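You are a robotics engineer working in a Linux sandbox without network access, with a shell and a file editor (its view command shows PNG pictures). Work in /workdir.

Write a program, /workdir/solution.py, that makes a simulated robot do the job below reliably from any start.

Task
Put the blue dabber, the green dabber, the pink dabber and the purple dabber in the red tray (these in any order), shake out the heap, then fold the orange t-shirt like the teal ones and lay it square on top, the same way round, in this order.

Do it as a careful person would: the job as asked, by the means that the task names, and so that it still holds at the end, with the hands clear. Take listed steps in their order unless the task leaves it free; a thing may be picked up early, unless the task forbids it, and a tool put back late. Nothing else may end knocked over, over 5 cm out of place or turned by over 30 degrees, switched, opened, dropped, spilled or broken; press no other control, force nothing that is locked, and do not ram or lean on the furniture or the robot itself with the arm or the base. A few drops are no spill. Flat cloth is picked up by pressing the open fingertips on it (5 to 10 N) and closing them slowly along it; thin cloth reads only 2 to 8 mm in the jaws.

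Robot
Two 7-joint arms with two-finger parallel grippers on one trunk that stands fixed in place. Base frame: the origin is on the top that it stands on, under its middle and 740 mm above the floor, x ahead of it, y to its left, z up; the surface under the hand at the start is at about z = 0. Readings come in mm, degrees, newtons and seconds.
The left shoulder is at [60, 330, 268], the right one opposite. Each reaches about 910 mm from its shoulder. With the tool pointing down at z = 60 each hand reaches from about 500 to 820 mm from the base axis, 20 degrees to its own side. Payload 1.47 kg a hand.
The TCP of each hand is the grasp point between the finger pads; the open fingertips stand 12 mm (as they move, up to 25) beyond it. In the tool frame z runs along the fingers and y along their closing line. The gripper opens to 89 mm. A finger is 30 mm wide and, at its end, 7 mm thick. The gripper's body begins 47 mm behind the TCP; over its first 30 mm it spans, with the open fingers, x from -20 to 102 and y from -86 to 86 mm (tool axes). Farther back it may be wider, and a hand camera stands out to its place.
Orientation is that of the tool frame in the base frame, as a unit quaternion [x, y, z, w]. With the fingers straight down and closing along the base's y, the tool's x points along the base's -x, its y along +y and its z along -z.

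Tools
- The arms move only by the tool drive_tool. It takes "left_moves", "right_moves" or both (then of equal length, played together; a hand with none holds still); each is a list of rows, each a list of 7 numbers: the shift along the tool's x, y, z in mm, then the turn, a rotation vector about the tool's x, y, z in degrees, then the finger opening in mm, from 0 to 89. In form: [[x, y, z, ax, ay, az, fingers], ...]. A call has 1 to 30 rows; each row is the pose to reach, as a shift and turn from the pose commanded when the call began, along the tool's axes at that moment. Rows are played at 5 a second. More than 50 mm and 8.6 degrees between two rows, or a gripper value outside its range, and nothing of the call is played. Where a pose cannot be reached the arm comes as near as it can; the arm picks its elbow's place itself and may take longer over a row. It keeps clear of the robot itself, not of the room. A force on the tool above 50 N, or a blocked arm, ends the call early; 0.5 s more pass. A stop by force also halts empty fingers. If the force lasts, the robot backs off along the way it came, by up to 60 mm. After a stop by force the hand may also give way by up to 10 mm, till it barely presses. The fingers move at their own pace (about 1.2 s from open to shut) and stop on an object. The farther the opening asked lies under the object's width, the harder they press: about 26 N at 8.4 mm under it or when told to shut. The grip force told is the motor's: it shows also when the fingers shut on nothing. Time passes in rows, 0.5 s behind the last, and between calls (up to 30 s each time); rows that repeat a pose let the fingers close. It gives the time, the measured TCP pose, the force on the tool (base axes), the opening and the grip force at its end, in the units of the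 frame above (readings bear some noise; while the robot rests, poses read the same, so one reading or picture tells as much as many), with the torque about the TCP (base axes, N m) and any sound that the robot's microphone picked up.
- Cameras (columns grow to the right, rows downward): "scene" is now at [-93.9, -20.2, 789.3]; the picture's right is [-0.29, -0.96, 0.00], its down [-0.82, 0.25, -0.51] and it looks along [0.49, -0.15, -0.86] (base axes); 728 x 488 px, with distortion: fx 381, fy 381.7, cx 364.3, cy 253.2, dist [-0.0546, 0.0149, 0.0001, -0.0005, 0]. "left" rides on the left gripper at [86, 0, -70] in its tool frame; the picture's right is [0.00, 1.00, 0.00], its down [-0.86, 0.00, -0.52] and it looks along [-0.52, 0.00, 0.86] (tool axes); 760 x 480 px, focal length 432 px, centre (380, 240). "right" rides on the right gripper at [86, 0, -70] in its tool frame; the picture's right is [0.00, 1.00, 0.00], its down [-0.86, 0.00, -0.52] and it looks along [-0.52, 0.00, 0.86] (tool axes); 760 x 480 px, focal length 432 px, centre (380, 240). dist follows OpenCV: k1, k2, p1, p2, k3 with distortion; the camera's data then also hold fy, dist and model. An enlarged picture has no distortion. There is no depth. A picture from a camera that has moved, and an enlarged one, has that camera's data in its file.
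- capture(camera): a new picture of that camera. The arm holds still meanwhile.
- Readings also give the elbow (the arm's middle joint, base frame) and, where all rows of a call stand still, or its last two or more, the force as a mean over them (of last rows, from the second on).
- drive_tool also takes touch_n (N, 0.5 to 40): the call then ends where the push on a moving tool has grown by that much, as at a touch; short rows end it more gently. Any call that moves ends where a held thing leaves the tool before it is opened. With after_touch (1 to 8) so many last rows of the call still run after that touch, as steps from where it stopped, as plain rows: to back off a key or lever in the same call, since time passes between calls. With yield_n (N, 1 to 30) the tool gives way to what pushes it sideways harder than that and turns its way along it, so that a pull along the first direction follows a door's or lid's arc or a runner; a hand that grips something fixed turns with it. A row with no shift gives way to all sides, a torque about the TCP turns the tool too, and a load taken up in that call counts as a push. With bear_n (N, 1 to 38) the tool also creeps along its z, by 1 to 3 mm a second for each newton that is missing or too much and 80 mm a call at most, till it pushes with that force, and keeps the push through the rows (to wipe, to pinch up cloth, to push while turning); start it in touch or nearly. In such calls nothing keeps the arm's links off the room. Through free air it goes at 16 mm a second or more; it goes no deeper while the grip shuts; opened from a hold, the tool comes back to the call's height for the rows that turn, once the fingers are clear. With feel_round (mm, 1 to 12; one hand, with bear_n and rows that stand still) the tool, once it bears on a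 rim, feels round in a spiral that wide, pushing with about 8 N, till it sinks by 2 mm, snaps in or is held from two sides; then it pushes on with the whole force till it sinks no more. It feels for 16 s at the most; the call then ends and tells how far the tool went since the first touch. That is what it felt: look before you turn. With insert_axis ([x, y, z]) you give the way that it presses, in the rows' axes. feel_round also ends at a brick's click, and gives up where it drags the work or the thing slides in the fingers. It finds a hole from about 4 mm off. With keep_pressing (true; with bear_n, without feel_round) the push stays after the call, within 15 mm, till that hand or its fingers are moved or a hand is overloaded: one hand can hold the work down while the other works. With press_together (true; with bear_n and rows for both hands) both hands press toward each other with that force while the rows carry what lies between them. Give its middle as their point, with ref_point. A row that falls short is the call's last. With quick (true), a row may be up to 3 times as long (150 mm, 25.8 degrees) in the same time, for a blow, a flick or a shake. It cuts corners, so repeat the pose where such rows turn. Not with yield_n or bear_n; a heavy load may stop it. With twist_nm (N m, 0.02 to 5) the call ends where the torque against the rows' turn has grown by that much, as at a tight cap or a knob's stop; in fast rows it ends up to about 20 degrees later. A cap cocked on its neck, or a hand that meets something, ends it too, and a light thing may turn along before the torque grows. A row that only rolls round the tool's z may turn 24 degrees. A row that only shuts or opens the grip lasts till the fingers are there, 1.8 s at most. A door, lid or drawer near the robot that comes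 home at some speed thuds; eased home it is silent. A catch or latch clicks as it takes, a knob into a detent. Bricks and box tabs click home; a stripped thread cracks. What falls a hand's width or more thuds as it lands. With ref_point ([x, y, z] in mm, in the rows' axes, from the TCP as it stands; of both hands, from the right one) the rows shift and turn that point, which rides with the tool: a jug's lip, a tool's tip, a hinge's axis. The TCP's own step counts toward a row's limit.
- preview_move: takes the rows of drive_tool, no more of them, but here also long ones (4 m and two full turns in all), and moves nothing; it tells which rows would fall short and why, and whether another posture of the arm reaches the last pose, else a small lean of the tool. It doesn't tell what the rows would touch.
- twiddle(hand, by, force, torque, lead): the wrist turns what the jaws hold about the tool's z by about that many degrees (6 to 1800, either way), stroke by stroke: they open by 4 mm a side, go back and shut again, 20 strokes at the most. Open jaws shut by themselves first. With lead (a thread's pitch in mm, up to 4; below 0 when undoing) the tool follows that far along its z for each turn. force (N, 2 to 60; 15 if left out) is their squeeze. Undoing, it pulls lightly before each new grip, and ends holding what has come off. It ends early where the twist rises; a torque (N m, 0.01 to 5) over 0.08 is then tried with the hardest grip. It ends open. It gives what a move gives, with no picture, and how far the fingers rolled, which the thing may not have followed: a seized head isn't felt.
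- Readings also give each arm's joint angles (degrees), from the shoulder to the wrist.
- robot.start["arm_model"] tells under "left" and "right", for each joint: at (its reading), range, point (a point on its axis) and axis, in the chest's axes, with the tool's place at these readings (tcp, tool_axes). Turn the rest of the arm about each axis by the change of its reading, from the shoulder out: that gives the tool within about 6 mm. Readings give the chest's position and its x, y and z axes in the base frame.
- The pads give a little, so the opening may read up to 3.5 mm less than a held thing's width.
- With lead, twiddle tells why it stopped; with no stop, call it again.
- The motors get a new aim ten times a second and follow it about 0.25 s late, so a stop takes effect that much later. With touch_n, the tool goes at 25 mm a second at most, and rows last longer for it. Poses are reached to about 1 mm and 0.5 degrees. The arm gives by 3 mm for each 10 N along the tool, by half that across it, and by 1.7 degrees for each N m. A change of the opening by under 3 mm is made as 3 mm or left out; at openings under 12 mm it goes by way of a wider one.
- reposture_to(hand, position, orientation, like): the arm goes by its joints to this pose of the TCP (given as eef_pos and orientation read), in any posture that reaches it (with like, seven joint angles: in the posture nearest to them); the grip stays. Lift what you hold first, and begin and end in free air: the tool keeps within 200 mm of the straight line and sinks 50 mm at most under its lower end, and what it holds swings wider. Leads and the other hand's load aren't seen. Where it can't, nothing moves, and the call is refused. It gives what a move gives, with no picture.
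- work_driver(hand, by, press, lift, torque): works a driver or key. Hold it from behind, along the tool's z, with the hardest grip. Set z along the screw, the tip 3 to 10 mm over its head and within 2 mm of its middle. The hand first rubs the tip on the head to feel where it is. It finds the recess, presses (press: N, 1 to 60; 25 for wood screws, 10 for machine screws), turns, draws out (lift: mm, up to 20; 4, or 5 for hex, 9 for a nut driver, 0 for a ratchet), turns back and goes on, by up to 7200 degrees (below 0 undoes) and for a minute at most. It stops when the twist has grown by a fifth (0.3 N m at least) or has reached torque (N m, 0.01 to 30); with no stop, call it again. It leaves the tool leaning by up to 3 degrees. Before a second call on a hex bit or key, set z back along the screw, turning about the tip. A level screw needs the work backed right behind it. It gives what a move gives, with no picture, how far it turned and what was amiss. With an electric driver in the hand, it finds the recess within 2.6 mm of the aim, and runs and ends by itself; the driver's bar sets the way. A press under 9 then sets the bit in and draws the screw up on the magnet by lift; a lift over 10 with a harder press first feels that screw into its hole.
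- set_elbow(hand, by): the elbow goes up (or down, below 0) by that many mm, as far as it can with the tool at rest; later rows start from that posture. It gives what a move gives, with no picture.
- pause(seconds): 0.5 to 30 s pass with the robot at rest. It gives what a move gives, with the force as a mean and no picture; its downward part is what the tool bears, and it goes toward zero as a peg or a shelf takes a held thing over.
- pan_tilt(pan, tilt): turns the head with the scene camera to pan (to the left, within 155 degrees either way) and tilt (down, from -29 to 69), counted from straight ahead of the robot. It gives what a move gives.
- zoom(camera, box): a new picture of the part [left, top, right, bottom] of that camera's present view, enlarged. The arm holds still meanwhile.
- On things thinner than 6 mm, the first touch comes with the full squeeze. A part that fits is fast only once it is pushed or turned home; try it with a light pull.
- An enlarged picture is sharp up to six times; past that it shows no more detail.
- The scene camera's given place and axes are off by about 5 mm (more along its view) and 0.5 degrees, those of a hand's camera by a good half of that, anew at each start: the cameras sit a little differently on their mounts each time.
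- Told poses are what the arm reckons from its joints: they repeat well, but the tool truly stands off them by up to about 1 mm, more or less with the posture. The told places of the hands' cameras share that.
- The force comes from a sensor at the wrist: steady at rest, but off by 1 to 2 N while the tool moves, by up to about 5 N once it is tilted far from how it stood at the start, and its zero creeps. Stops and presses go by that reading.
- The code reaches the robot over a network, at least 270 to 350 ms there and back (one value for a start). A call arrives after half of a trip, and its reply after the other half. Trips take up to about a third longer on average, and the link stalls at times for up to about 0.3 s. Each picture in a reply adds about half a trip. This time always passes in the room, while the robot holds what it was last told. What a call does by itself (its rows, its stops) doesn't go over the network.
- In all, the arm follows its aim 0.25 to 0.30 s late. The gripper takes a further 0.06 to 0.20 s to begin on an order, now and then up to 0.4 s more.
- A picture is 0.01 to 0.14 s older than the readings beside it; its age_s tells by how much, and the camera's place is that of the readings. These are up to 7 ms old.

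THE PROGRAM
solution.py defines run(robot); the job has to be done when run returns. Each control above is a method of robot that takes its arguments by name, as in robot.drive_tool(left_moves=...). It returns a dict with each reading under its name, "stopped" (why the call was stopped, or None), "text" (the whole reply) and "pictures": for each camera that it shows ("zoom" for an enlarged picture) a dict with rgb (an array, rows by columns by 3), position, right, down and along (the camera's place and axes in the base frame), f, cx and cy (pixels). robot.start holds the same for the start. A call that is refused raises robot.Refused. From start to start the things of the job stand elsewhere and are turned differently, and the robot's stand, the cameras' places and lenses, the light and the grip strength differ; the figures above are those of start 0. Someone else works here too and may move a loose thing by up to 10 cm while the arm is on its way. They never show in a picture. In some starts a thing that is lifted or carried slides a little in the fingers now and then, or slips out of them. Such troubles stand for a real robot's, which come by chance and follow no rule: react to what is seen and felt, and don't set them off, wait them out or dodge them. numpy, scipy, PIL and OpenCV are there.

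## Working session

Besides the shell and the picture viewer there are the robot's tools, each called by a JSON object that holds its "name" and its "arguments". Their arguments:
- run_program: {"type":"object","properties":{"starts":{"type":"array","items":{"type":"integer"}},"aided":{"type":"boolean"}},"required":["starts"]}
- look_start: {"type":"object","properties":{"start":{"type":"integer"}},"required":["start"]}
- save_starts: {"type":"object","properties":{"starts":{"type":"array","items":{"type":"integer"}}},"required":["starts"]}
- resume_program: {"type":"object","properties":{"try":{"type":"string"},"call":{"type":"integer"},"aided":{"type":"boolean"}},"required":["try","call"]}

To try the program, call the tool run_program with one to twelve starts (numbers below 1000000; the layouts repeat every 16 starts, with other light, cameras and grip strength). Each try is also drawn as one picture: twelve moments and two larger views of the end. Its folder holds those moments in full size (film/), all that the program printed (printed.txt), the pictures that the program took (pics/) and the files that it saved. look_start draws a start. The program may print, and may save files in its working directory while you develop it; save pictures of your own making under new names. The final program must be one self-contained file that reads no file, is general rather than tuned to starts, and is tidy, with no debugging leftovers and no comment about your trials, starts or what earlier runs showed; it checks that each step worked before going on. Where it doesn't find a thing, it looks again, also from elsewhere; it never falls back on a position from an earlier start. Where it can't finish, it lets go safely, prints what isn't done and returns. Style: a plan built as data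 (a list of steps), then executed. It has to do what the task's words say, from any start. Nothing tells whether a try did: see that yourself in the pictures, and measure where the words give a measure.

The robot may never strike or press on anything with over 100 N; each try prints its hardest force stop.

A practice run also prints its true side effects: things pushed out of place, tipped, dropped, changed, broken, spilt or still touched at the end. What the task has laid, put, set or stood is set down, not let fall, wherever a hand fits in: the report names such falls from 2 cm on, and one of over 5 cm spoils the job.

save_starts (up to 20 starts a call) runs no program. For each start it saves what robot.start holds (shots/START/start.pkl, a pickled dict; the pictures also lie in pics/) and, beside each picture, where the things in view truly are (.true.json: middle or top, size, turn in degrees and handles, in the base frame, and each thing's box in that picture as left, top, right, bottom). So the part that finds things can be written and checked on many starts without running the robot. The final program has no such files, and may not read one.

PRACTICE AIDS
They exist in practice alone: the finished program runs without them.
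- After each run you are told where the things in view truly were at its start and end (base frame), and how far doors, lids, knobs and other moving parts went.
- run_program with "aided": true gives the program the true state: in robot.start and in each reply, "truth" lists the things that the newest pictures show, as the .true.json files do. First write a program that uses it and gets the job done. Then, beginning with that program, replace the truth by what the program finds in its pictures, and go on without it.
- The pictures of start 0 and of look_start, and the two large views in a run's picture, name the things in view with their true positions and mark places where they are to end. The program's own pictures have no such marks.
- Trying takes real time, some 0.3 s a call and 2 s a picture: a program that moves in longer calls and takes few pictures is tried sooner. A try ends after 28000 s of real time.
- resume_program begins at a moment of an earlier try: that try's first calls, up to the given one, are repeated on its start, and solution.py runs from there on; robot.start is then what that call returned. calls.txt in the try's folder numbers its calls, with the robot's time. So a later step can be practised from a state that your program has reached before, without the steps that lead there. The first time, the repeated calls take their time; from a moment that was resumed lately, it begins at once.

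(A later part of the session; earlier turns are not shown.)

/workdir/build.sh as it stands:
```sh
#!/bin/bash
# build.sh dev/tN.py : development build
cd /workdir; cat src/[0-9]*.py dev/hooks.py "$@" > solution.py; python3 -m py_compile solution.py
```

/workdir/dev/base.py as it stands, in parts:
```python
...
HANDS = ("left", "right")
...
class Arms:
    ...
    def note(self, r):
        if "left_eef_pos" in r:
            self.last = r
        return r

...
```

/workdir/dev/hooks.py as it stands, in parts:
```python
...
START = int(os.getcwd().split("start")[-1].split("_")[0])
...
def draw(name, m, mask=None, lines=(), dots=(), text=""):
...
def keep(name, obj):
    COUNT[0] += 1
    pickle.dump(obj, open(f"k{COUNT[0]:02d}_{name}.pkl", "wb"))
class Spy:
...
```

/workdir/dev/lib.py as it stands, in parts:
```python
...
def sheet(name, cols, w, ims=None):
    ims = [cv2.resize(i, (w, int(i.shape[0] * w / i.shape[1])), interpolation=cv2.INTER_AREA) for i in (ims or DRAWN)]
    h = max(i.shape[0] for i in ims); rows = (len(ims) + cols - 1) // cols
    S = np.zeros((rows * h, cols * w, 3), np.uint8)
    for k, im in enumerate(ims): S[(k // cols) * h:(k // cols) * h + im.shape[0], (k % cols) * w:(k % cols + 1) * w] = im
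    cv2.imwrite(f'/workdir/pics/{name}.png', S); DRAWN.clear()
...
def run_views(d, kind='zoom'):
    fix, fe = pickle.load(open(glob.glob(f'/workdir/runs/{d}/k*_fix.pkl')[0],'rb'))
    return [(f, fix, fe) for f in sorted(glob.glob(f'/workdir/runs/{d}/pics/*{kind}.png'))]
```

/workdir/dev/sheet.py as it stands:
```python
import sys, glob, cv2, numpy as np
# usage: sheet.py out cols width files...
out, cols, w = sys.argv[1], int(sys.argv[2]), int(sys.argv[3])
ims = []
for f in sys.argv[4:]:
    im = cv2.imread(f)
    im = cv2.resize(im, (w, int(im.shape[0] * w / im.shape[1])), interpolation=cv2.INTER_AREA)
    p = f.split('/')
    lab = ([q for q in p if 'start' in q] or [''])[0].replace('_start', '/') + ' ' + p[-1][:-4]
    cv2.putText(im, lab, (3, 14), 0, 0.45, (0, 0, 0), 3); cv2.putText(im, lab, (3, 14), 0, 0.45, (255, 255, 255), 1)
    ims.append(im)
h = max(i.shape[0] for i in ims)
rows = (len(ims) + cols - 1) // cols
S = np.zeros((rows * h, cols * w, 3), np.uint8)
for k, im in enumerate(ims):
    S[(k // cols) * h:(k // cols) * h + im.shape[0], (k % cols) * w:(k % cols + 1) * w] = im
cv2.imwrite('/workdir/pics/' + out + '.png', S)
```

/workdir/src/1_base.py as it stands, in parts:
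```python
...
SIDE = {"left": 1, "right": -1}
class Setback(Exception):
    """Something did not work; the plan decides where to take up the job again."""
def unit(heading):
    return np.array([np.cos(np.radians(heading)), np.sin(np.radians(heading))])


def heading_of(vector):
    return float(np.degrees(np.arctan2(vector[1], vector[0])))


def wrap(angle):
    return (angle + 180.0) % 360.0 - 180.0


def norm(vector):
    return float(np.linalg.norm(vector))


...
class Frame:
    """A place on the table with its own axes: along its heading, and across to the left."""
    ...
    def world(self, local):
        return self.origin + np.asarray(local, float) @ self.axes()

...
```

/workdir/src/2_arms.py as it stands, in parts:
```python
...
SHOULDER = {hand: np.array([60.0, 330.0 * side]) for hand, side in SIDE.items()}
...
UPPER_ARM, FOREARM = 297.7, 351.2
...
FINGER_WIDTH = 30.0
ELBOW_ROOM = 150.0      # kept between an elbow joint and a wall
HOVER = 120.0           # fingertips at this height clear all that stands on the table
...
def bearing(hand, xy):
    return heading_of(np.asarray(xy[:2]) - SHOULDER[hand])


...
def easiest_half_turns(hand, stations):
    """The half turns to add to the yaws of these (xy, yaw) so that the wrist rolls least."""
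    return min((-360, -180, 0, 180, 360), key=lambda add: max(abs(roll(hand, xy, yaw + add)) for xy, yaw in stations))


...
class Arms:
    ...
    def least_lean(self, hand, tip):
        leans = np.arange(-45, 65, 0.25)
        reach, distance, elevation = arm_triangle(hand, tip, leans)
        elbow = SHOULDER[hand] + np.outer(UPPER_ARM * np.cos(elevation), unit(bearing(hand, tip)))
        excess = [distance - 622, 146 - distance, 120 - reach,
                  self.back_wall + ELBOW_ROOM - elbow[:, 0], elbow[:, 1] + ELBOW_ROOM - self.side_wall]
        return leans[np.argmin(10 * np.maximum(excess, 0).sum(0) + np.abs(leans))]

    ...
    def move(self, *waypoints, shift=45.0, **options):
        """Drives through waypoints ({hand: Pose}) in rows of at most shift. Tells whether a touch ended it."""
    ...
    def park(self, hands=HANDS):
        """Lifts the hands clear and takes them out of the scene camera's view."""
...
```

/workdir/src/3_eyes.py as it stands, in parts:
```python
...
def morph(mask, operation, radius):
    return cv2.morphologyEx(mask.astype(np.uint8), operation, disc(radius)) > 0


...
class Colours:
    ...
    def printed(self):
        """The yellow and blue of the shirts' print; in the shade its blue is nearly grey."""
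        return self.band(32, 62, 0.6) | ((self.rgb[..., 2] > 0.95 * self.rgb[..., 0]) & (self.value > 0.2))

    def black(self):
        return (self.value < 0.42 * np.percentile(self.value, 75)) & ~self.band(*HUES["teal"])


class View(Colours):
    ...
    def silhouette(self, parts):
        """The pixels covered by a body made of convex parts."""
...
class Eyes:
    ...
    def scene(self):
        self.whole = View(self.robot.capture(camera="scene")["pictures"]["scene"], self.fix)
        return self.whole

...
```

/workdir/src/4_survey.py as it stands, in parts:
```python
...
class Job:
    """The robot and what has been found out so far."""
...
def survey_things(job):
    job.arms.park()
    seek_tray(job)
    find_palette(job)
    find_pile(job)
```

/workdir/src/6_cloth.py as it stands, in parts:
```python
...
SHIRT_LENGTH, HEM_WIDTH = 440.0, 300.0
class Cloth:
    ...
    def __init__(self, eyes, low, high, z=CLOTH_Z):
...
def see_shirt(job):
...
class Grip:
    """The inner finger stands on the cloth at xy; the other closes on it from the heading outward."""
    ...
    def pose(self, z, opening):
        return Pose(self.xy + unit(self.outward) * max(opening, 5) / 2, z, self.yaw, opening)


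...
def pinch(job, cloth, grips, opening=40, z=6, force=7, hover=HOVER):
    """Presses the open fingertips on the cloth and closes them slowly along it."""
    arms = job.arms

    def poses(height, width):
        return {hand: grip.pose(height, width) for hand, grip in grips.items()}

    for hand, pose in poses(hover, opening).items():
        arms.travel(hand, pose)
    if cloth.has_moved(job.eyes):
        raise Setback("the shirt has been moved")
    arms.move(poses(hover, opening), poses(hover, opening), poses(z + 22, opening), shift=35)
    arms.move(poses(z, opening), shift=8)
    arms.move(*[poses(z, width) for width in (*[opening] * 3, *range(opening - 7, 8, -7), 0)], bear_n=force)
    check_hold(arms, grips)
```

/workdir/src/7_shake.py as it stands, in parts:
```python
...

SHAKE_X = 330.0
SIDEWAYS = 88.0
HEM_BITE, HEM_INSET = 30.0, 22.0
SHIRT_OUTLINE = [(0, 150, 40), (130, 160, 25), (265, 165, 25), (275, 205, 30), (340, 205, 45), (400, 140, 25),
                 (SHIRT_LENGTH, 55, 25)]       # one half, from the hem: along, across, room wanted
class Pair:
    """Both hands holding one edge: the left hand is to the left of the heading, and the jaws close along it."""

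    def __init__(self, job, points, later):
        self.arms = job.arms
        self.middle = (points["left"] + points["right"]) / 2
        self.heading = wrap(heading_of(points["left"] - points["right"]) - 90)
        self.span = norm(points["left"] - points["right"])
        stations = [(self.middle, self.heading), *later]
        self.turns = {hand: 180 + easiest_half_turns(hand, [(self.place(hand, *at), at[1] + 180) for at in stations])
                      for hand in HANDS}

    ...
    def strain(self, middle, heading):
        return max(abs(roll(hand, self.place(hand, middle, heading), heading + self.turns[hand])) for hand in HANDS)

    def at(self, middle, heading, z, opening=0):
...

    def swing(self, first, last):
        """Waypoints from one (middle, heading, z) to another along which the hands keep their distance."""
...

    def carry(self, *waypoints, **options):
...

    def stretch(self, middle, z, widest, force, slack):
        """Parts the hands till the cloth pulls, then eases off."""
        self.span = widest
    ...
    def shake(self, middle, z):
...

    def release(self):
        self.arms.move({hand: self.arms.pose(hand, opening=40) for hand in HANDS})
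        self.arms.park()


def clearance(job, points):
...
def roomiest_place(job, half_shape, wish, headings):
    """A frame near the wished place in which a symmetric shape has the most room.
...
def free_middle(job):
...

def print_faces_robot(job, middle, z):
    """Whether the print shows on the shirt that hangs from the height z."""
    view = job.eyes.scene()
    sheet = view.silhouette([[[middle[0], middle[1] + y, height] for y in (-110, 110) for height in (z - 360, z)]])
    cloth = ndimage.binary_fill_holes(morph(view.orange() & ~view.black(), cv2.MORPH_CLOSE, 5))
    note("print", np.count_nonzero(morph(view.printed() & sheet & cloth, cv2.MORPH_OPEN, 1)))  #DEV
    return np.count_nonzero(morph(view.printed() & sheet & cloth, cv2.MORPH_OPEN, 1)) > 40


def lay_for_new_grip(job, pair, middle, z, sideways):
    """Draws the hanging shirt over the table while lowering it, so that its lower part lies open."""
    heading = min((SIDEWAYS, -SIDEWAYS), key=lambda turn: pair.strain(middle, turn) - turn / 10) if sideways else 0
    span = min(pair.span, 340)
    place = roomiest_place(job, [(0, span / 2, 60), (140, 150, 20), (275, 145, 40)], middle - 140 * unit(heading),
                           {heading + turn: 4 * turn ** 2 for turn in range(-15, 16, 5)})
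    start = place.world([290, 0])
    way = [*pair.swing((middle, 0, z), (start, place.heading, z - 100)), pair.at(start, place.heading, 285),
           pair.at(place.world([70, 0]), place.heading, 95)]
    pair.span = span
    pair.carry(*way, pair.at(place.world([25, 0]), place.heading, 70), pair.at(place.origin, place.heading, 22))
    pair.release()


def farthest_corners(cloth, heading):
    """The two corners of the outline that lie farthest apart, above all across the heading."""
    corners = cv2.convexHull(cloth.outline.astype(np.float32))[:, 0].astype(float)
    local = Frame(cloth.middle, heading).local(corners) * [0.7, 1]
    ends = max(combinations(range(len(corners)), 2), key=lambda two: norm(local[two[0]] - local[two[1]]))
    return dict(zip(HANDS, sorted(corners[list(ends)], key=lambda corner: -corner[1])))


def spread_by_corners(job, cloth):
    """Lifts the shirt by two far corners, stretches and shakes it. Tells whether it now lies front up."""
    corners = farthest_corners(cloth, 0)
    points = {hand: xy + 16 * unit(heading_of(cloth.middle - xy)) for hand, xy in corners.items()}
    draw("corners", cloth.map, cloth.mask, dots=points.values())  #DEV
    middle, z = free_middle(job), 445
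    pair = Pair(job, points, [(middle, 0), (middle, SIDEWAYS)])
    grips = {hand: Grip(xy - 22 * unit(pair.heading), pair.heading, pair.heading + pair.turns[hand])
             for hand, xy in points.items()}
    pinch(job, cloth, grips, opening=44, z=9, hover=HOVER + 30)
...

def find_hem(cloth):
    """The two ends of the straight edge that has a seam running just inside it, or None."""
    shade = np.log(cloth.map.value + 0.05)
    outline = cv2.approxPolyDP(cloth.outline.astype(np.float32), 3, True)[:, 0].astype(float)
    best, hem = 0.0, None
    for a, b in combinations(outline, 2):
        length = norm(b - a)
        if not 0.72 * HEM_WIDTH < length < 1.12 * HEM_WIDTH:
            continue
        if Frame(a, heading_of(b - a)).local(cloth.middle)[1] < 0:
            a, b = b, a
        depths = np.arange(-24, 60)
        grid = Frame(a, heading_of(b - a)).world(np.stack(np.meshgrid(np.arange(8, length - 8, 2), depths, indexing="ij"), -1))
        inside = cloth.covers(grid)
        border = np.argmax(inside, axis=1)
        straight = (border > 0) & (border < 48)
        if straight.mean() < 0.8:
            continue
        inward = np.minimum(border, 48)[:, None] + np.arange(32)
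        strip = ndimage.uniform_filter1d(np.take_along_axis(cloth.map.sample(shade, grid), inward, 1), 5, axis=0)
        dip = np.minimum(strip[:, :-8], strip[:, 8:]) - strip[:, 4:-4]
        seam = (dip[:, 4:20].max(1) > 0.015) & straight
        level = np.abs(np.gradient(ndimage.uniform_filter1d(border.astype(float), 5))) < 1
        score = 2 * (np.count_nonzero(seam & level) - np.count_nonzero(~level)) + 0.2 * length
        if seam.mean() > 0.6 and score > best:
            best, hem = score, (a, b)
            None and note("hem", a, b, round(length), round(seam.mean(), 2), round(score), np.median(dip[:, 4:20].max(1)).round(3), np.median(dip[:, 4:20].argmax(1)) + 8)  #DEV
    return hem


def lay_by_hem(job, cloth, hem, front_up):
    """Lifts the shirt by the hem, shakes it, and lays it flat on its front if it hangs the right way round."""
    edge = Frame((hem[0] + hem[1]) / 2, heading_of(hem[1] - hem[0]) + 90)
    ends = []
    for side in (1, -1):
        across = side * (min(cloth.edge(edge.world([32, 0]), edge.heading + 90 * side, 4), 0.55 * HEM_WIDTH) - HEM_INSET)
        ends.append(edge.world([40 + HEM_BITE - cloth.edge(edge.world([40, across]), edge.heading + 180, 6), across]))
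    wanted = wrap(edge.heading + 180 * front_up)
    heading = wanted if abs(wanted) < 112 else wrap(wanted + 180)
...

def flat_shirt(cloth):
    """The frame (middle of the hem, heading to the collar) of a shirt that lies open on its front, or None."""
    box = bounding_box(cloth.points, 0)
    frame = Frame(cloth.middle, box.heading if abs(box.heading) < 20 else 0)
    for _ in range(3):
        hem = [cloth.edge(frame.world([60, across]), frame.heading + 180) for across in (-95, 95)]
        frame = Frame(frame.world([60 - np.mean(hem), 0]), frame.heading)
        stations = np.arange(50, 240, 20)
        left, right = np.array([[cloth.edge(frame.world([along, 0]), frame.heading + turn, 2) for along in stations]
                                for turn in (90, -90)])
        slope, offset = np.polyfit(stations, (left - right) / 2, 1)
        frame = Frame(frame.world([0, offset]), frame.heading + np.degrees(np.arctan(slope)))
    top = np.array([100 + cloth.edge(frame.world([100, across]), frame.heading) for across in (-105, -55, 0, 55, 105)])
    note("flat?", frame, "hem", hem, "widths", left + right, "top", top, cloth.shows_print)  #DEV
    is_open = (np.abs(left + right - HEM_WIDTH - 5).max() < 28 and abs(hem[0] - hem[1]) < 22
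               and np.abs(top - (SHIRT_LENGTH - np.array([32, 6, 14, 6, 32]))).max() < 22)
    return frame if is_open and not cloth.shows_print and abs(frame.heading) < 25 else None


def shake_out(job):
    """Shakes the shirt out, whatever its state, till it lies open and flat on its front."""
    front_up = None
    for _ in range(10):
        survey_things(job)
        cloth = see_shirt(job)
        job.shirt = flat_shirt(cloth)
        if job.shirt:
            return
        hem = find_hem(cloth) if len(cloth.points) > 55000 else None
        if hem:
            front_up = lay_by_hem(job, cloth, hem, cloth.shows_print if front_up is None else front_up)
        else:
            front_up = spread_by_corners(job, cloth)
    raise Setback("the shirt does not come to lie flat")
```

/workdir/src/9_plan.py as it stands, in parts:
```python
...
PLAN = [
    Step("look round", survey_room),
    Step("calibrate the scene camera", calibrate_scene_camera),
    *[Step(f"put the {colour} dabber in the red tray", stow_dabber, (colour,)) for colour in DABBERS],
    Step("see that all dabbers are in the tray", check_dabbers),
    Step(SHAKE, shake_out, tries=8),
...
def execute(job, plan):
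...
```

```bash
cd /workdir; for n in 0 5 6 7; do echo == $n; grep -E "^    (print|span|flat|place Fr|SETB)" runs/014_start$n/log.txt | sed 's/np.float64//g; s/Frame(origin=array//; s/\(\.[0-9]\)[0-9]*/\1/g' | cut -c1-210 | head -14; done; python3 dev/sheet.py a 7 275 runs/014_start0/d*.png runs/014_start5/d*.png runs/014_start6/d*.png runs/014_start7/d*.png
```

```text
== 0
    flat? ([275.3, -51.8]), heading=(0.7)) hem [0.0, 112.5] widths [181.1 187.1 150.1 131.1 101.1   0.    0.    0.    0.    0. ] top [100.  136.  135.7 118.5 100. ] False
    span 406.7
    print 0
    flat? ([186. ,  13.7]), heading=(8.1)) hem [59.3, 60.6] widths [335.3 330.5 321.2 321.3 322.6 324.4 321.7 320.3 322.7 318.8] top [278.  273.1 268.5 261.3 255.7] False
    place ([95.,  0.]), heading=-3) heading 13.6
    span 279.9
    print 0
    flat? ([160.4, -55.5]), heading=(-5.0)) hem [40.8, 79.2] widths [307.3 305.4 307.2 307.1 306.3 306.3 304.3 300.1 300.2 302.4] top [331.2 325.8 317.9 317.  336.6] True
    place ([95.,  0.]), heading=-3) heading -90.0
    span 268.7
    print 575
    flat? ([84.9,  7. ]), heading=(-3.9)) hem [60.1, 59.7] widths [313.5 314.5 314.6 315.6 317.6 318.6 320.7 355.6 385.5 391.6] top [343.2 357.8 355.  358.1 340.7] False
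    place ([95.,  0.]), heading=-3) heading -5.6
    span 269.1
== 5
    flat? ([283.2, -72.7]), heading=(5.5)) hem [0.0, 127.9] widths [178.8 143.6 114.7  96.3   0.    0.    0.    0.    0.    0. ] top [100.  109.8 121.3 100.  100. ] False
    span 412.3
    print 0
    flat? ([154.7, -31.4]), heading=(-5.5)) hem [60.2, 58.8] widths [370.2 321.9 327.1 311.2 313.8 314.9 316.2 319.1 321.  321.3] top [321.  321.1 321.  318.5 312.9] True
    place ([95.,  0.]), heading=-9) heading -4.9
    span 274.4
    print 414
    flat? ([90.5,  2.1]), heading=(-10.0)) hem [59.6, 60.4] widths [317.8 318.4 318.3 319.1 318.3 318.1 317.6 317.9 318.8 403.1] top [364.1 381.1 385.6 397.4 374. ] False
    place ([95.,  0.]), heading=-9) heading -12.3
    span 280.4
    print 901
    flat? ([105.4,  -8.9]), heading=(-7.2)) hem [56.1, 63.2] widths [311.2 314.2 315.4 315.9 317.3 317.5 318.5 318.9 346.3 398.5] top [364.8 388.6 386.5 391.8 373.4] False
    span 498.7
    print 0
== 6
    flat? ([381.3, -70.7]), heading=(5.0)) hem [0.0, 128.9] widths [179.9 144.6 124.6  99.4   0.    0.    0.    0.    0.    0. ] top [100.  111.8 109.6 100.  100. ] False
    span 406.0
    print 0
    flat? ([160.6, -10.1]), heading=(-7.9)) hem [59.2, 56.5] widths [397.3 372.2 314.3 314.3 315.3 316.3 318.3 321.2 322.2 321.3] top [335.2 329.  326.  319.8 311.9] True
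    place ([135., -10.]), heading=-3) heading -2.9
    span 273.4
    print 633
    flat? ([128.5, -11.3]), heading=(-3.0)) hem [59.5, 60.4] widths [317.5 317.5 317.6 317.5 317.4 315.6 314.6 314.5 315.6 401.5] top [366.6 385.9 388.9 399.6 375.5] False
    place ([135., -10.]), heading=-3) heading -2.0
    span 276.8
    print 118
    flat? ([151.3,  -9.2]), heading=(-6.6)) hem [61.2, 58.3] widths [303.8 309.6 312.5 314.6 316.6 317.6 317.7 318.8 358.7 384.7] top [367.4 383.7 385.5 389.8 376.1] False
    span 468.8
    print 0
== 7
    flat? ([331.6,  -3. ]), heading=(2.7)) hem [0.0, 106.7] widths [186.2 182.2 152.1 135.2 103.1   0.    0.    0.    0.    0. ] top [100.  131.  136.6 125.2 100. ] False
    span 407.8
    print 8
    flat? ([173.8,  20.7]), heading=(5.5)) hem [60.3, 59.4] widths [366.6 330.6 319.6 320.8 322.8 324.6 324.4 320.8 319.8 317.6] top [265.8 266.5 262.6 257.8 257.2] False
    place ([115.,  10.]), heading=-12) heading 7.8
    SETBACK stopped in row 5 (left hand): the force on the tool passed its limit at 50 N (the readings are from after the stop); the commanded pose is now the measured one
```

View /workdir/pics/a.png

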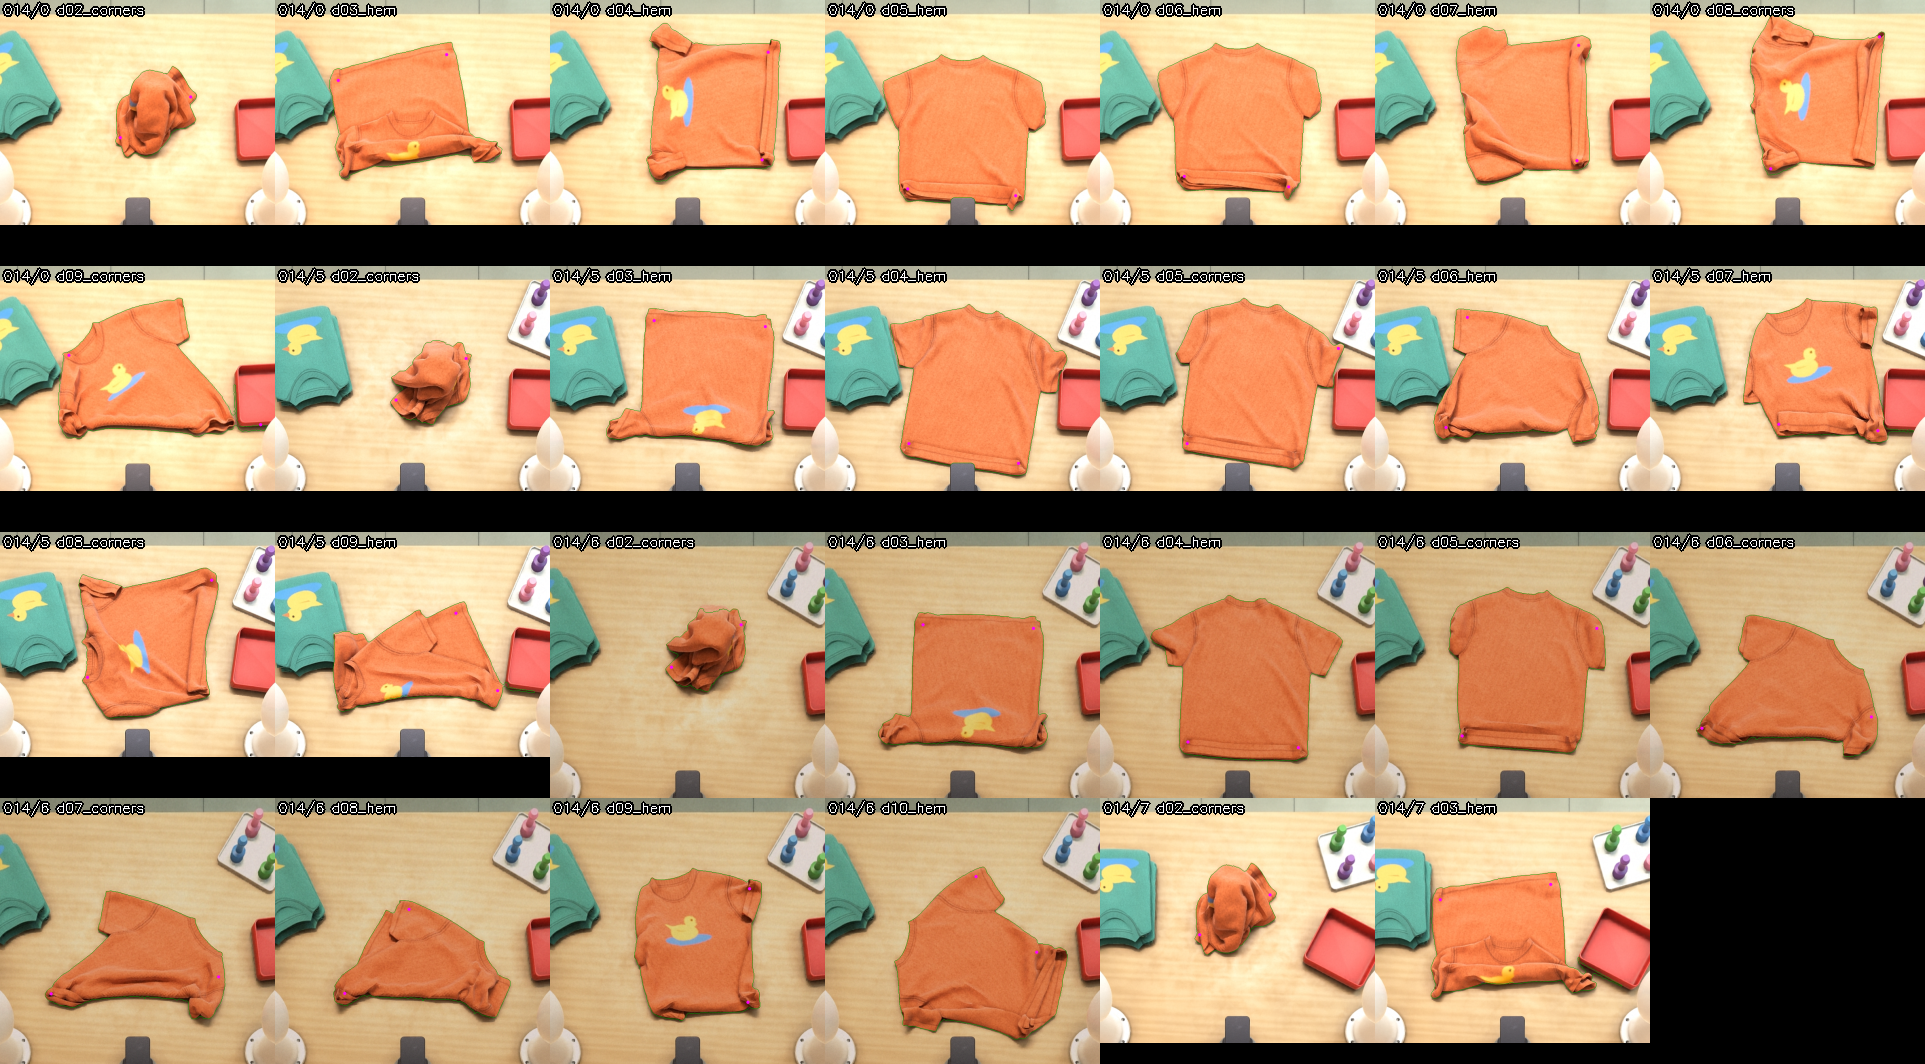

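```bash
cd /workdir; tail -n 11 runs/014_start7/log.txt | cut -c1-200; grep -B7 SETBACK runs/014_start6/log.txt | cut -c1-230;  grep -B3 SETBACK runs/014_start0/log.txt | cut -c1-330; grep -B3 SETBACK runs/014_start5/log.txt | cut -c1-200; cat > /tmp/c.py <<'E'
exec(open('/workdir/dev/lib.py').read())
ims=[]
for n,ks in ((0,(2,3,4)),(7,(2,)),(5,(2,3)),(6,(2,4))):
  fs=run_views(f'014_start{n}','scene')[1:]
  for k in ks: ims.append(cv2.imread(fs[k][0])[0:300,180:550])
sheet('a',4,470,ims)
E
python3 /tmp/c.py
```

```text
    place (np.float64(429.33440369020707), Frame(origin=array([360., -85.]), heading=0))
    place Frame(origin=array([115.,  10.]), heading=-12) heading 7.8860612290895915
#40 repos pinch t=68/265 |l [407,182,145] w39.5 F[0,0,0] e[56,331] j1,31 
#41 repos pinch t=70/268 |r [444,-90,145] w40.0 F[0,0,0] e[119,-296] j8,25 
    fresh 0
#43 drive pinch t=72/275 |l [407,181,64] w43.9 F[0,0,1] e[111,308] j2,32 |r [444,-90,61] w43.7 F[0,0,-1] e[164,-276] j8,27 stopped in row 5 (left hand): the force on the tool passed its limit at 50 N 
    SETBACK stopped in row 5 (left hand): the force on the tool passed its limit at 50 N (the readings are from after the stop); the commanded pose is now the measured one
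#44 drive let_go t=75/280 |l [407,182,64] w49.9 F[0,0,0] e[110,309] j1,31 |r [445,-91,62] w49.9 F[0,0,0] e[163,-277] j8,26 
#45 drive park t=76/284 |l [406,182,144] w49.7 F[0,0,0] e[54,331] j2,31 |r [444,-91,146] w49.7 F[0,0,-1] e[117,-297] j9,25 
#46 repos park t=78/286 |r [430,-380,296] w49.9 F[0,0,0] e[5,-324] j-1,-8 
#47 repos park t=80/289 |l [430,380,295] w49.7 F[0,0,0] e[8,323] j-0,-8 
#186 drive carry t=358/1429 |l [331,120,497] w3.6 F[0,0,0] e[28,342] j6,36 |r [329,-119,497] w3.6 F[0,0,-1] e[34,-350] j0,38 
#187 drive carry t=359/1437 |l [331,140,497] w3.6 F[-1,-2,0] e[22,351] j2,34 |r [329,-138,497] w4.0 F[0,2,-1] e[25,-357] j-1,36  touch
    span 277.85474303094384
#188 drive carry t=362/1447 |l [331,132,500] w3.6 F[-1,-2,0] e[23,347] j4,34 |r [330,-133,500] w3.6 F[0,1,0] e[25,-353] j1,36 
    print 0
    place (np.float64(0.0), Frame(origin=array([ 325.1, -139.9]), heading=88.0))
#190 drive carry t=367/1472 |l [209,154,343] w3.6 F[0,-1,0] e[-117,360] j20,118 |r [468,145,348] w3.6 F[0,0,-1] e[192,-187] j6,-37 the left upper arm leant on something, up to 71 N / stopped in row 16 (left hand): the arm was bloc
    SETBACK stopped in row 16 (left hand): the arm was blocked (upper arm on something outside); the commanded pose is now the measured one
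    fresh 0
#163 drive pinch t=319/1264 |l [365,170,55] w44.1 F[0,0,0] e[91,314] j-2,-172 |r [202,-303,56] w44.1 F[0,0,0] e[-69,-351] j2,30 
#164 drive pinch t=320/1270 |l [366,170,34] w44.1 F[0,0,0] e[110,304] j-2,-172 |r [208,-304,44] w50.3 F[-1,-13,34] e[-36,-344] j3,32 
    SETBACK a hand fell short of its pose
#164 drive pinch t=312/1256 |l [397,-127,33] w43.9 F[0,0,0] e[186,167] j2,-7 |r [211,-226,35] w48.0 F[3,1,4] e[-17,-372] j4,95 
#165 drive pinch t=315/1277 |l [388,-113,27] w3.1 F[0,-2,6] e[182,175] j2,-7 |r [198,-211,27] w3.1 F[0,-1,2] e[-6,-369] j7,99 
#166 drive carry t=317/1288 |l [369,-68,156] w3.1 F[-1,0,-1] e[129,246] j3,-9 |r [178,-174,162] w0.0 F[0,0,0] e[-114,-480] j10,107 stopped in row 4 (right hand): the held thing left the tool; the comm
    SETBACK stopped in row 4 (right hand): the held thing left the tool; the commanded pose is now the measured one
```

View /workdir/pics/a.png

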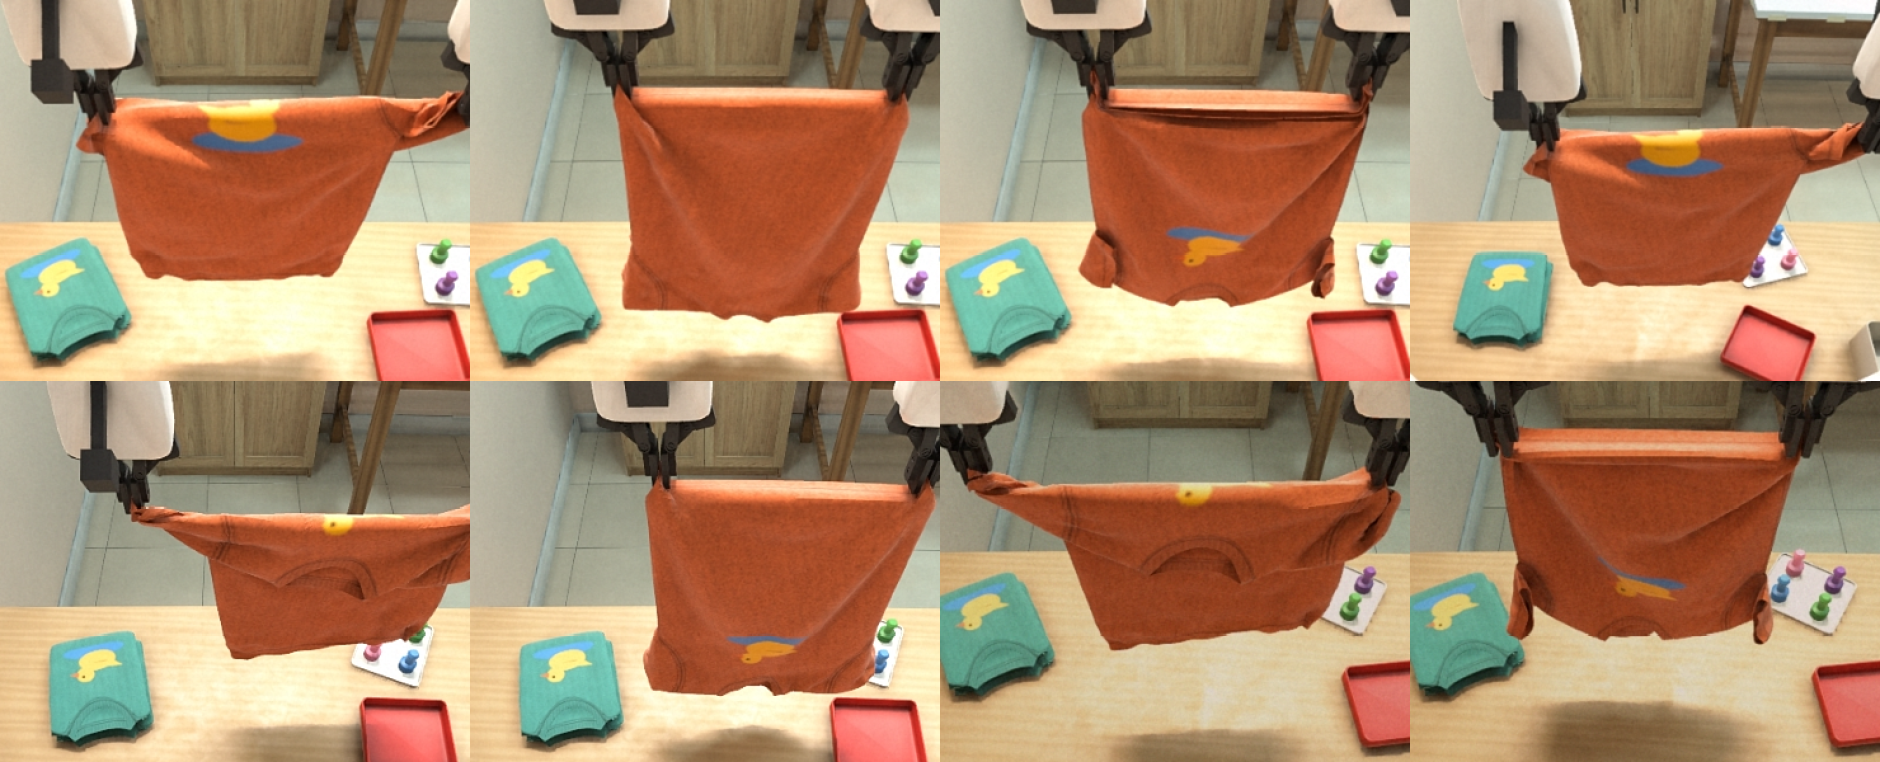

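```bash
cd /workdir; python3 - <<'E'
s=open('src/2_arms.py').read()
s=s.replace('''        elbow = SHOULDER[hand] + np.outer(UPPER_ARM * np.cos(elevation), unit(bearing(hand, tip)))
        excess = [distance - 622, 146 - distance, 120 - reach,
                  self.back_wall + ELBOW_ROOM - elbow[:, 0], elbow[:, 1] + ELBOW_ROOM - self.side_wall]
''','''        behind = -1.1 * UPPER_ARM * np.cos(elevation)       # in any direction, for the arm swings its elbow freely
        room = min(SHOULDER[hand][0] - self.back_wall, self.side_wall - SHOULDER[hand][1]) - ELBOW_ROOM
        excess = [distance - 622, 146 - distance, 120 - reach, behind - room]
''').replace("ELBOW_ROOM = 150.0 ","ELBOW_ROOM = 130.0 ")
open('src/2_arms.py','w').write(s)

s=open('src/6_cloth.py').read()
s=s.replace('''    arms.move(poses(hover, opening), poses(hover, opening), poses(z + 22, opening), shift=35)
    arms.move(poses(z, opening), shift=8)
''','''    arms.move(poses(hover, opening), poses(hover, opening), poses(z + 55, opening), shift=35)
    if arms.move(poses(z, opening), touch_n=10):
        lowest, z = z, max(arms.tip(hand)[2] for hand in grips)
        if z > lowest + 14:
            raise Setback("the fingers met something above the cloth")
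''')
open('src/6_cloth.py','w').write(s)

s=open('src/7_shake.py').read()
i,j=s.index('def print_faces_robot'),s.index('def find_hem')
s=s[:i]+'''def print_faces_robot(job, middle, z):
    """Whether the print shows on the shirt that hangs from the height z."""
    view = job.eyes.scene()
    sheet = view.silhouette([[[middle[0], middle[1] + y, height] for y in (-130, 130) for height in (z - 360, z - 65)]])
    orange = morph(view.orange() & ~view.black(), cv2.MORPH_OPEN, 2)
    within = np.maximum.accumulate(orange, 1) & np.maximum.accumulate(orange[:, ::-1], 1)[:, ::-1]
    within &= np.maximum.accumulate(orange[::-1], 0)[::-1]
    note("print", np.count_nonzero(morph(view.printed() & sheet & within, cv2.MORPH_OPEN, 1)))  #DEV
    return np.count_nonzero(morph(view.printed() & sheet & within, cv2.MORPH_OPEN, 1)) > 60


def lay_front_up(job, pair, middle, z, front_to_robot, sideways):
    """Draws the hanging shirt over the table while lowering it, so that it comes to lie on its back.

    Laid sideways, it can be taken up again with the hands changed over, which turns it round.
    """
    behind = 180 * front_to_robot
    headings = {heading + turn: 4 * turn ** 2 + 3 * max(pair.strain(middle, heading + turn) - 125, 0) ** 2
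                for heading in ((SIDEWAYS, -SIDEWAYS) if sideways else (0,)) for turn in range(-12, 13, 4)}
    span = min(pair.span, 340)
    place = roomiest_place(job, [(-145, span / 2, 55), (0, 160, 20), (150, 160, 40)], middle,
                           {heading + behind: cost for heading, cost in headings.items()})
    heading = place.heading - behind
    way = [*pair.swing((middle, 0, z), (place.world([145, 0]), heading, z - 100)),
           pair.at(place.world([145, 0]), heading, 285), pair.at(place.world([-75, 0]), heading, 95)]
    pair.span = span
    pair.carry(*way, pair.at(place.world([-120, 0]), heading, 70), pair.at(place.world([-145, 0]), heading, 22))
    pair.release(place.heading + 180, 0)


def far_corners(job, cloth):
    """The two corners that lie farthest apart, above all sideways; of an open triangle, the second longest side."""
    free = cloth.points[(clearance(job, cloth.points) > 25) & (cloth.points[:, 0] < job.far_edge - 15)]
    corners = cv2.convexHull(free.astype(np.float32))[:, 0].astype(float)
    a, b = max(combinations(corners, 2), key=lambda two: norm((two[0] - two[1]) * [0.7, 1]))
    return dict(zip(HANDS, sorted((a, b), key=lambda corner: -corner[1])))


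def spread_by_corners(job, cloth):
    """Lifts the shirt by two far corners, stretches and shakes it, and lays it down again."""
    points = {hand: xy + 16 * unit(heading_of(cloth.middle - xy)) for hand, xy in far_corners(job, cloth).items()}
    draw("corners", cloth.map, cloth.mask, dots=points.values())  #DEV
    middle, z = free_middle(job), 445
    pair = Pair(job, points, [(middle, 0), (middle, SIDEWAYS)])
    grips = {hand: Grip(xy - 22 * unit(pair.heading), pair.heading, pair.heading + pair.turns[hand])
             for hand, xy in points.items()}
    pinch(job, cloth, grips, opening=44, z=9, hover=HOVER + 30)
    lifted = (pair.middle - 20 * unit(pair.heading), pair.heading, 175)
    pair.carry(pair.at(*lifted), *pair.swing(lifted, (middle, 0, z)))
    pair.stretch(middle, z, 560, 3, 20)
    pair.shake(middle, z)
    front_to_robot = print_faces_robot(job, middle, z)
    lay_front_up(job, pair, middle, z, front_to_robot, sideways=front_to_robot and pair.span < 430)


'''+s[j:]
s=s.replace('''    def release(self):
        self.arms.move({hand: self.arms.pose(hand, opening=40) for hand in HANDS})
        self.arms.park()
''','''    def release(self, heading, sweep):
        """Opens, and strokes the edge that was held out along the heading."""
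        tips = {hand: self.arms.tip(hand) for hand in HANDS}

        def poses(further, rise):
            return {hand: self.arms.pose(hand, xy=tip[:2] + further * unit(heading), z=tip[2] + rise, opening=22)
                    for hand, tip in tips.items()}

        self.arms.move(*[poses(4, 0)] * 3)
        self.arms.move(poses(4 + sweep, 0), poses(8 + sweep, 60), shift=12)
        self.arms.park()
''')
s=s.replace('''    def __init__(self, job, points, later):''','''    def __init__(self, job, points, later, jaws=0):''')
s=s.replace('''180 + easiest_half_turns(hand, [(self.place(hand, *at), at[1] + 180) for at in stations])''','''jaws + 180 + easiest_half_turns(hand, [(self.place(hand, *at), at[1] + 180 + jaws) for at in stations])''')
s=s.replace("SIDEWAYS = 88.0","SIDEWAYS = 90")
i,j=s.index('def lay_by_hem'),s.index('def flat_shirt')
s=s[:i]+'''def lay_by_hem(job, cloth, hem):
    """Lifts the shirt by the hem, shakes it, and lays it flat on its front if it hangs the right way round."""
    bite, inset, along_hem = ((30, 22, False), (20, 22, False), (20, 28, True))[START // 16 % 3]
    edge = Frame((hem[0] + hem[1]) / 2, heading_of(hem[1] - hem[0]) + 90)
    ends = []
    for side in (1, -1):
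        across = side * (min(cloth.edge(edge.world([32, 0]), edge.heading + 90 * side, 4), 0.55 * HEM_WIDTH) - inset)
        while clearance(job, edge.world([10, across])) < 25 and abs(across) > 70:
            across -= 5 * side
        ends.append(edge.world([40 + bite - cloth.edge(edge.world([40, across]), edge.heading + 180, 6), across]))
    wanted = wrap(edge.heading + 180 * cloth.shows_print)
    heading = wanted if abs(wanted) < 118 else wrap(wanted + 180)
    points = dict(zip(HANDS, sorted(ends, key=lambda xy: -xy @ unit(heading + 90))))
    draw("hem", cloth.map, cloth.mask, dots=points.values())  #DEV

    place = roomiest_place(job, SHIRT_OUTLINE, [135, 0], {turn: 8 * turn ** 2 for turn in range(-12, 13, 3)})
    middle, z = free_middle(job), 475
    near, far = place.world([bite, 0]), place.world([SHIRT_LENGTH, 0])
    note("heading", heading)  #DEV
    pair = Pair(job, points, [(middle, 0), (near, place.heading)], 0 if along_hem else 90)
    pinch(job, cloth, {hand: Grip(xy, pair.heading + 90 * SIDE[hand] if along_hem else edge.heading + 180, pair.heading + pair.turns[hand]) for hand, xy in points.items()},
          opening=40, z=8)
    pair.carry(pair.at(pair.middle + 40 * unit(edge.heading), pair.heading, 125), pair.at(middle, pair.heading, z),
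               *pair.swing((middle, pair.heading, z), (middle, 0, z)))
    pair.stretch(middle, z, 400, 2, 16)
    pair.shake(middle, z)
    if not print_faces_robot(job, middle, z):
        lay_front_up(job, pair, middle, z, front_to_robot=False, sideways=True)
        return
    pair.carry(pair.at(far, place.heading, z - 10), pair.at(far, place.heading, 375), pair.at(near, place.heading, 11))
    pair.release(place.heading + 180, 40)


'''+s[j:]
i=s.index('def shake_out')
s=s[:i]+'''def shake_out(job):
    """Shakes the shirt out, whatever its state, till it lies open and flat on its front."""
    for _ in range(ROUNDS):
        survey_things(job)
        cloth = see_shirt(job)
        job.shirt = flat_shirt(cloth) if len(cloth.points) > 110000 else None
        if job.shirt:
            return
        if _ == ROUNDS - 1: draw("last", cloth.map, cloth.mask); break  #DEV
        hem = find_hem(cloth) if len(cloth.points) > 55000 else None
        if hem:
            lay_by_hem(job, cloth, hem)
        else:
            spread_by_corners(job, cloth)
    raise Setback("the shirt does not come to lie flat")
'''
s=s.replace("SHAKE_X = 330.0","ROUNDS = 10\nSHAKE_X = 330.0")
open('src/7_shake.py','w').write(s)
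E
grep -n "turns\[hand\]" src/7_shake.py | cut -c1-150; sed -n '/^class Pose/,/lean: float/p' src/2_arms.py; grep -n "def facing" -A4 dev/base.py
```

```text
29:        return max(abs(roll(hand, self.place(hand, middle, heading), heading + self.turns[hand])) for hand in HANDS)
32:        return {hand: Pose(self.place(hand, middle, heading), z, heading + self.turns[hand], opening) for hand in HANDS}
138:    grips = {hand: Grip(xy - 22 * unit(pair.heading), pair.heading, pair.heading + pair.turns[hand])
199:    pinch(job, cloth, {hand: Grip(xy, pair.heading + 90 * SIDE[hand] if along_hem else edge.heading + 180, pair.heading + pair.turns[hand]) for ha
class Pose:
    """A hand, told by its fingertips. With yaw 180 the fingers close along y and the camera is on the far side.

    lean tips the fingers away from the shoulder; left out, it is the least that the arm needs there.
    """
    xy: np.ndarray
    z: float
    yaw: float
    opening: float = 0.0
    lean: float = None
10:def facing(yaw=0.0, lean=0.0, toward=0.0):
11-    """Fingers down, rolled by yaw about the vertical, their tips leant toward a heading (degrees)."""
12-    t = np.radians(toward)
13-    axis = np.array([np.sin(t), -np.cos(t), 0.0])
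14-    return Rot.from_rotvec(axis * np.radians(lean)) * Rot.from_euler("z", yaw, degrees=True) * DOWN
```

```bash
cd /workdir; python3 - <<'E'
s=open('src/7_shake.py').read()
s=s.replace('''    grips = {hand: Grip(xy - 22 * unit(pair.heading), pair.heading, pair.heading + pair.turns[hand])
             for hand, xy in points.items()}
    pinch(job, cloth, grips, opening=44, z=9, hover=HOVER + 30)
    lifted = (pair.middle - 20 * unit(pair.heading), pair.heading, 175)
''','''    grips = {hand: Grip(xy, pair.heading + 90 * SIDE[hand], pair.heading + pair.turns[hand]) for hand, xy in points.items()}
    pinch(job, cloth, grips, opening=44, z=9, hover=HOVER + 30)
    lifted = (pair.middle, pair.heading, 175)
''').replace("xy + 16 * unit(heading_of(cloth.middle - xy))","xy + 32 * unit(heading_of(cloth.middle - xy))")
s=s.replace("((30, 22, False), (20, 22, False), (20, 28, True))","((13, 32, True), (20, 22, False), (5, 32, True))")
open('src/7_shake.py','w').write(s)
E
cat > dev/t3.py <<'E'

ROUNDS = 3
def run(robot):
    robot = Spy(robot)
    job = Job(robot)
    for s in PLAN: s.tries = 1
    execute(job, PLAN[:2]); keep("fix", (job.eyes.fix, job.far_edge))
    execute(job, PLAN[7:])
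E
./build.sh dev/t3.py
```

```text
(no output)
```

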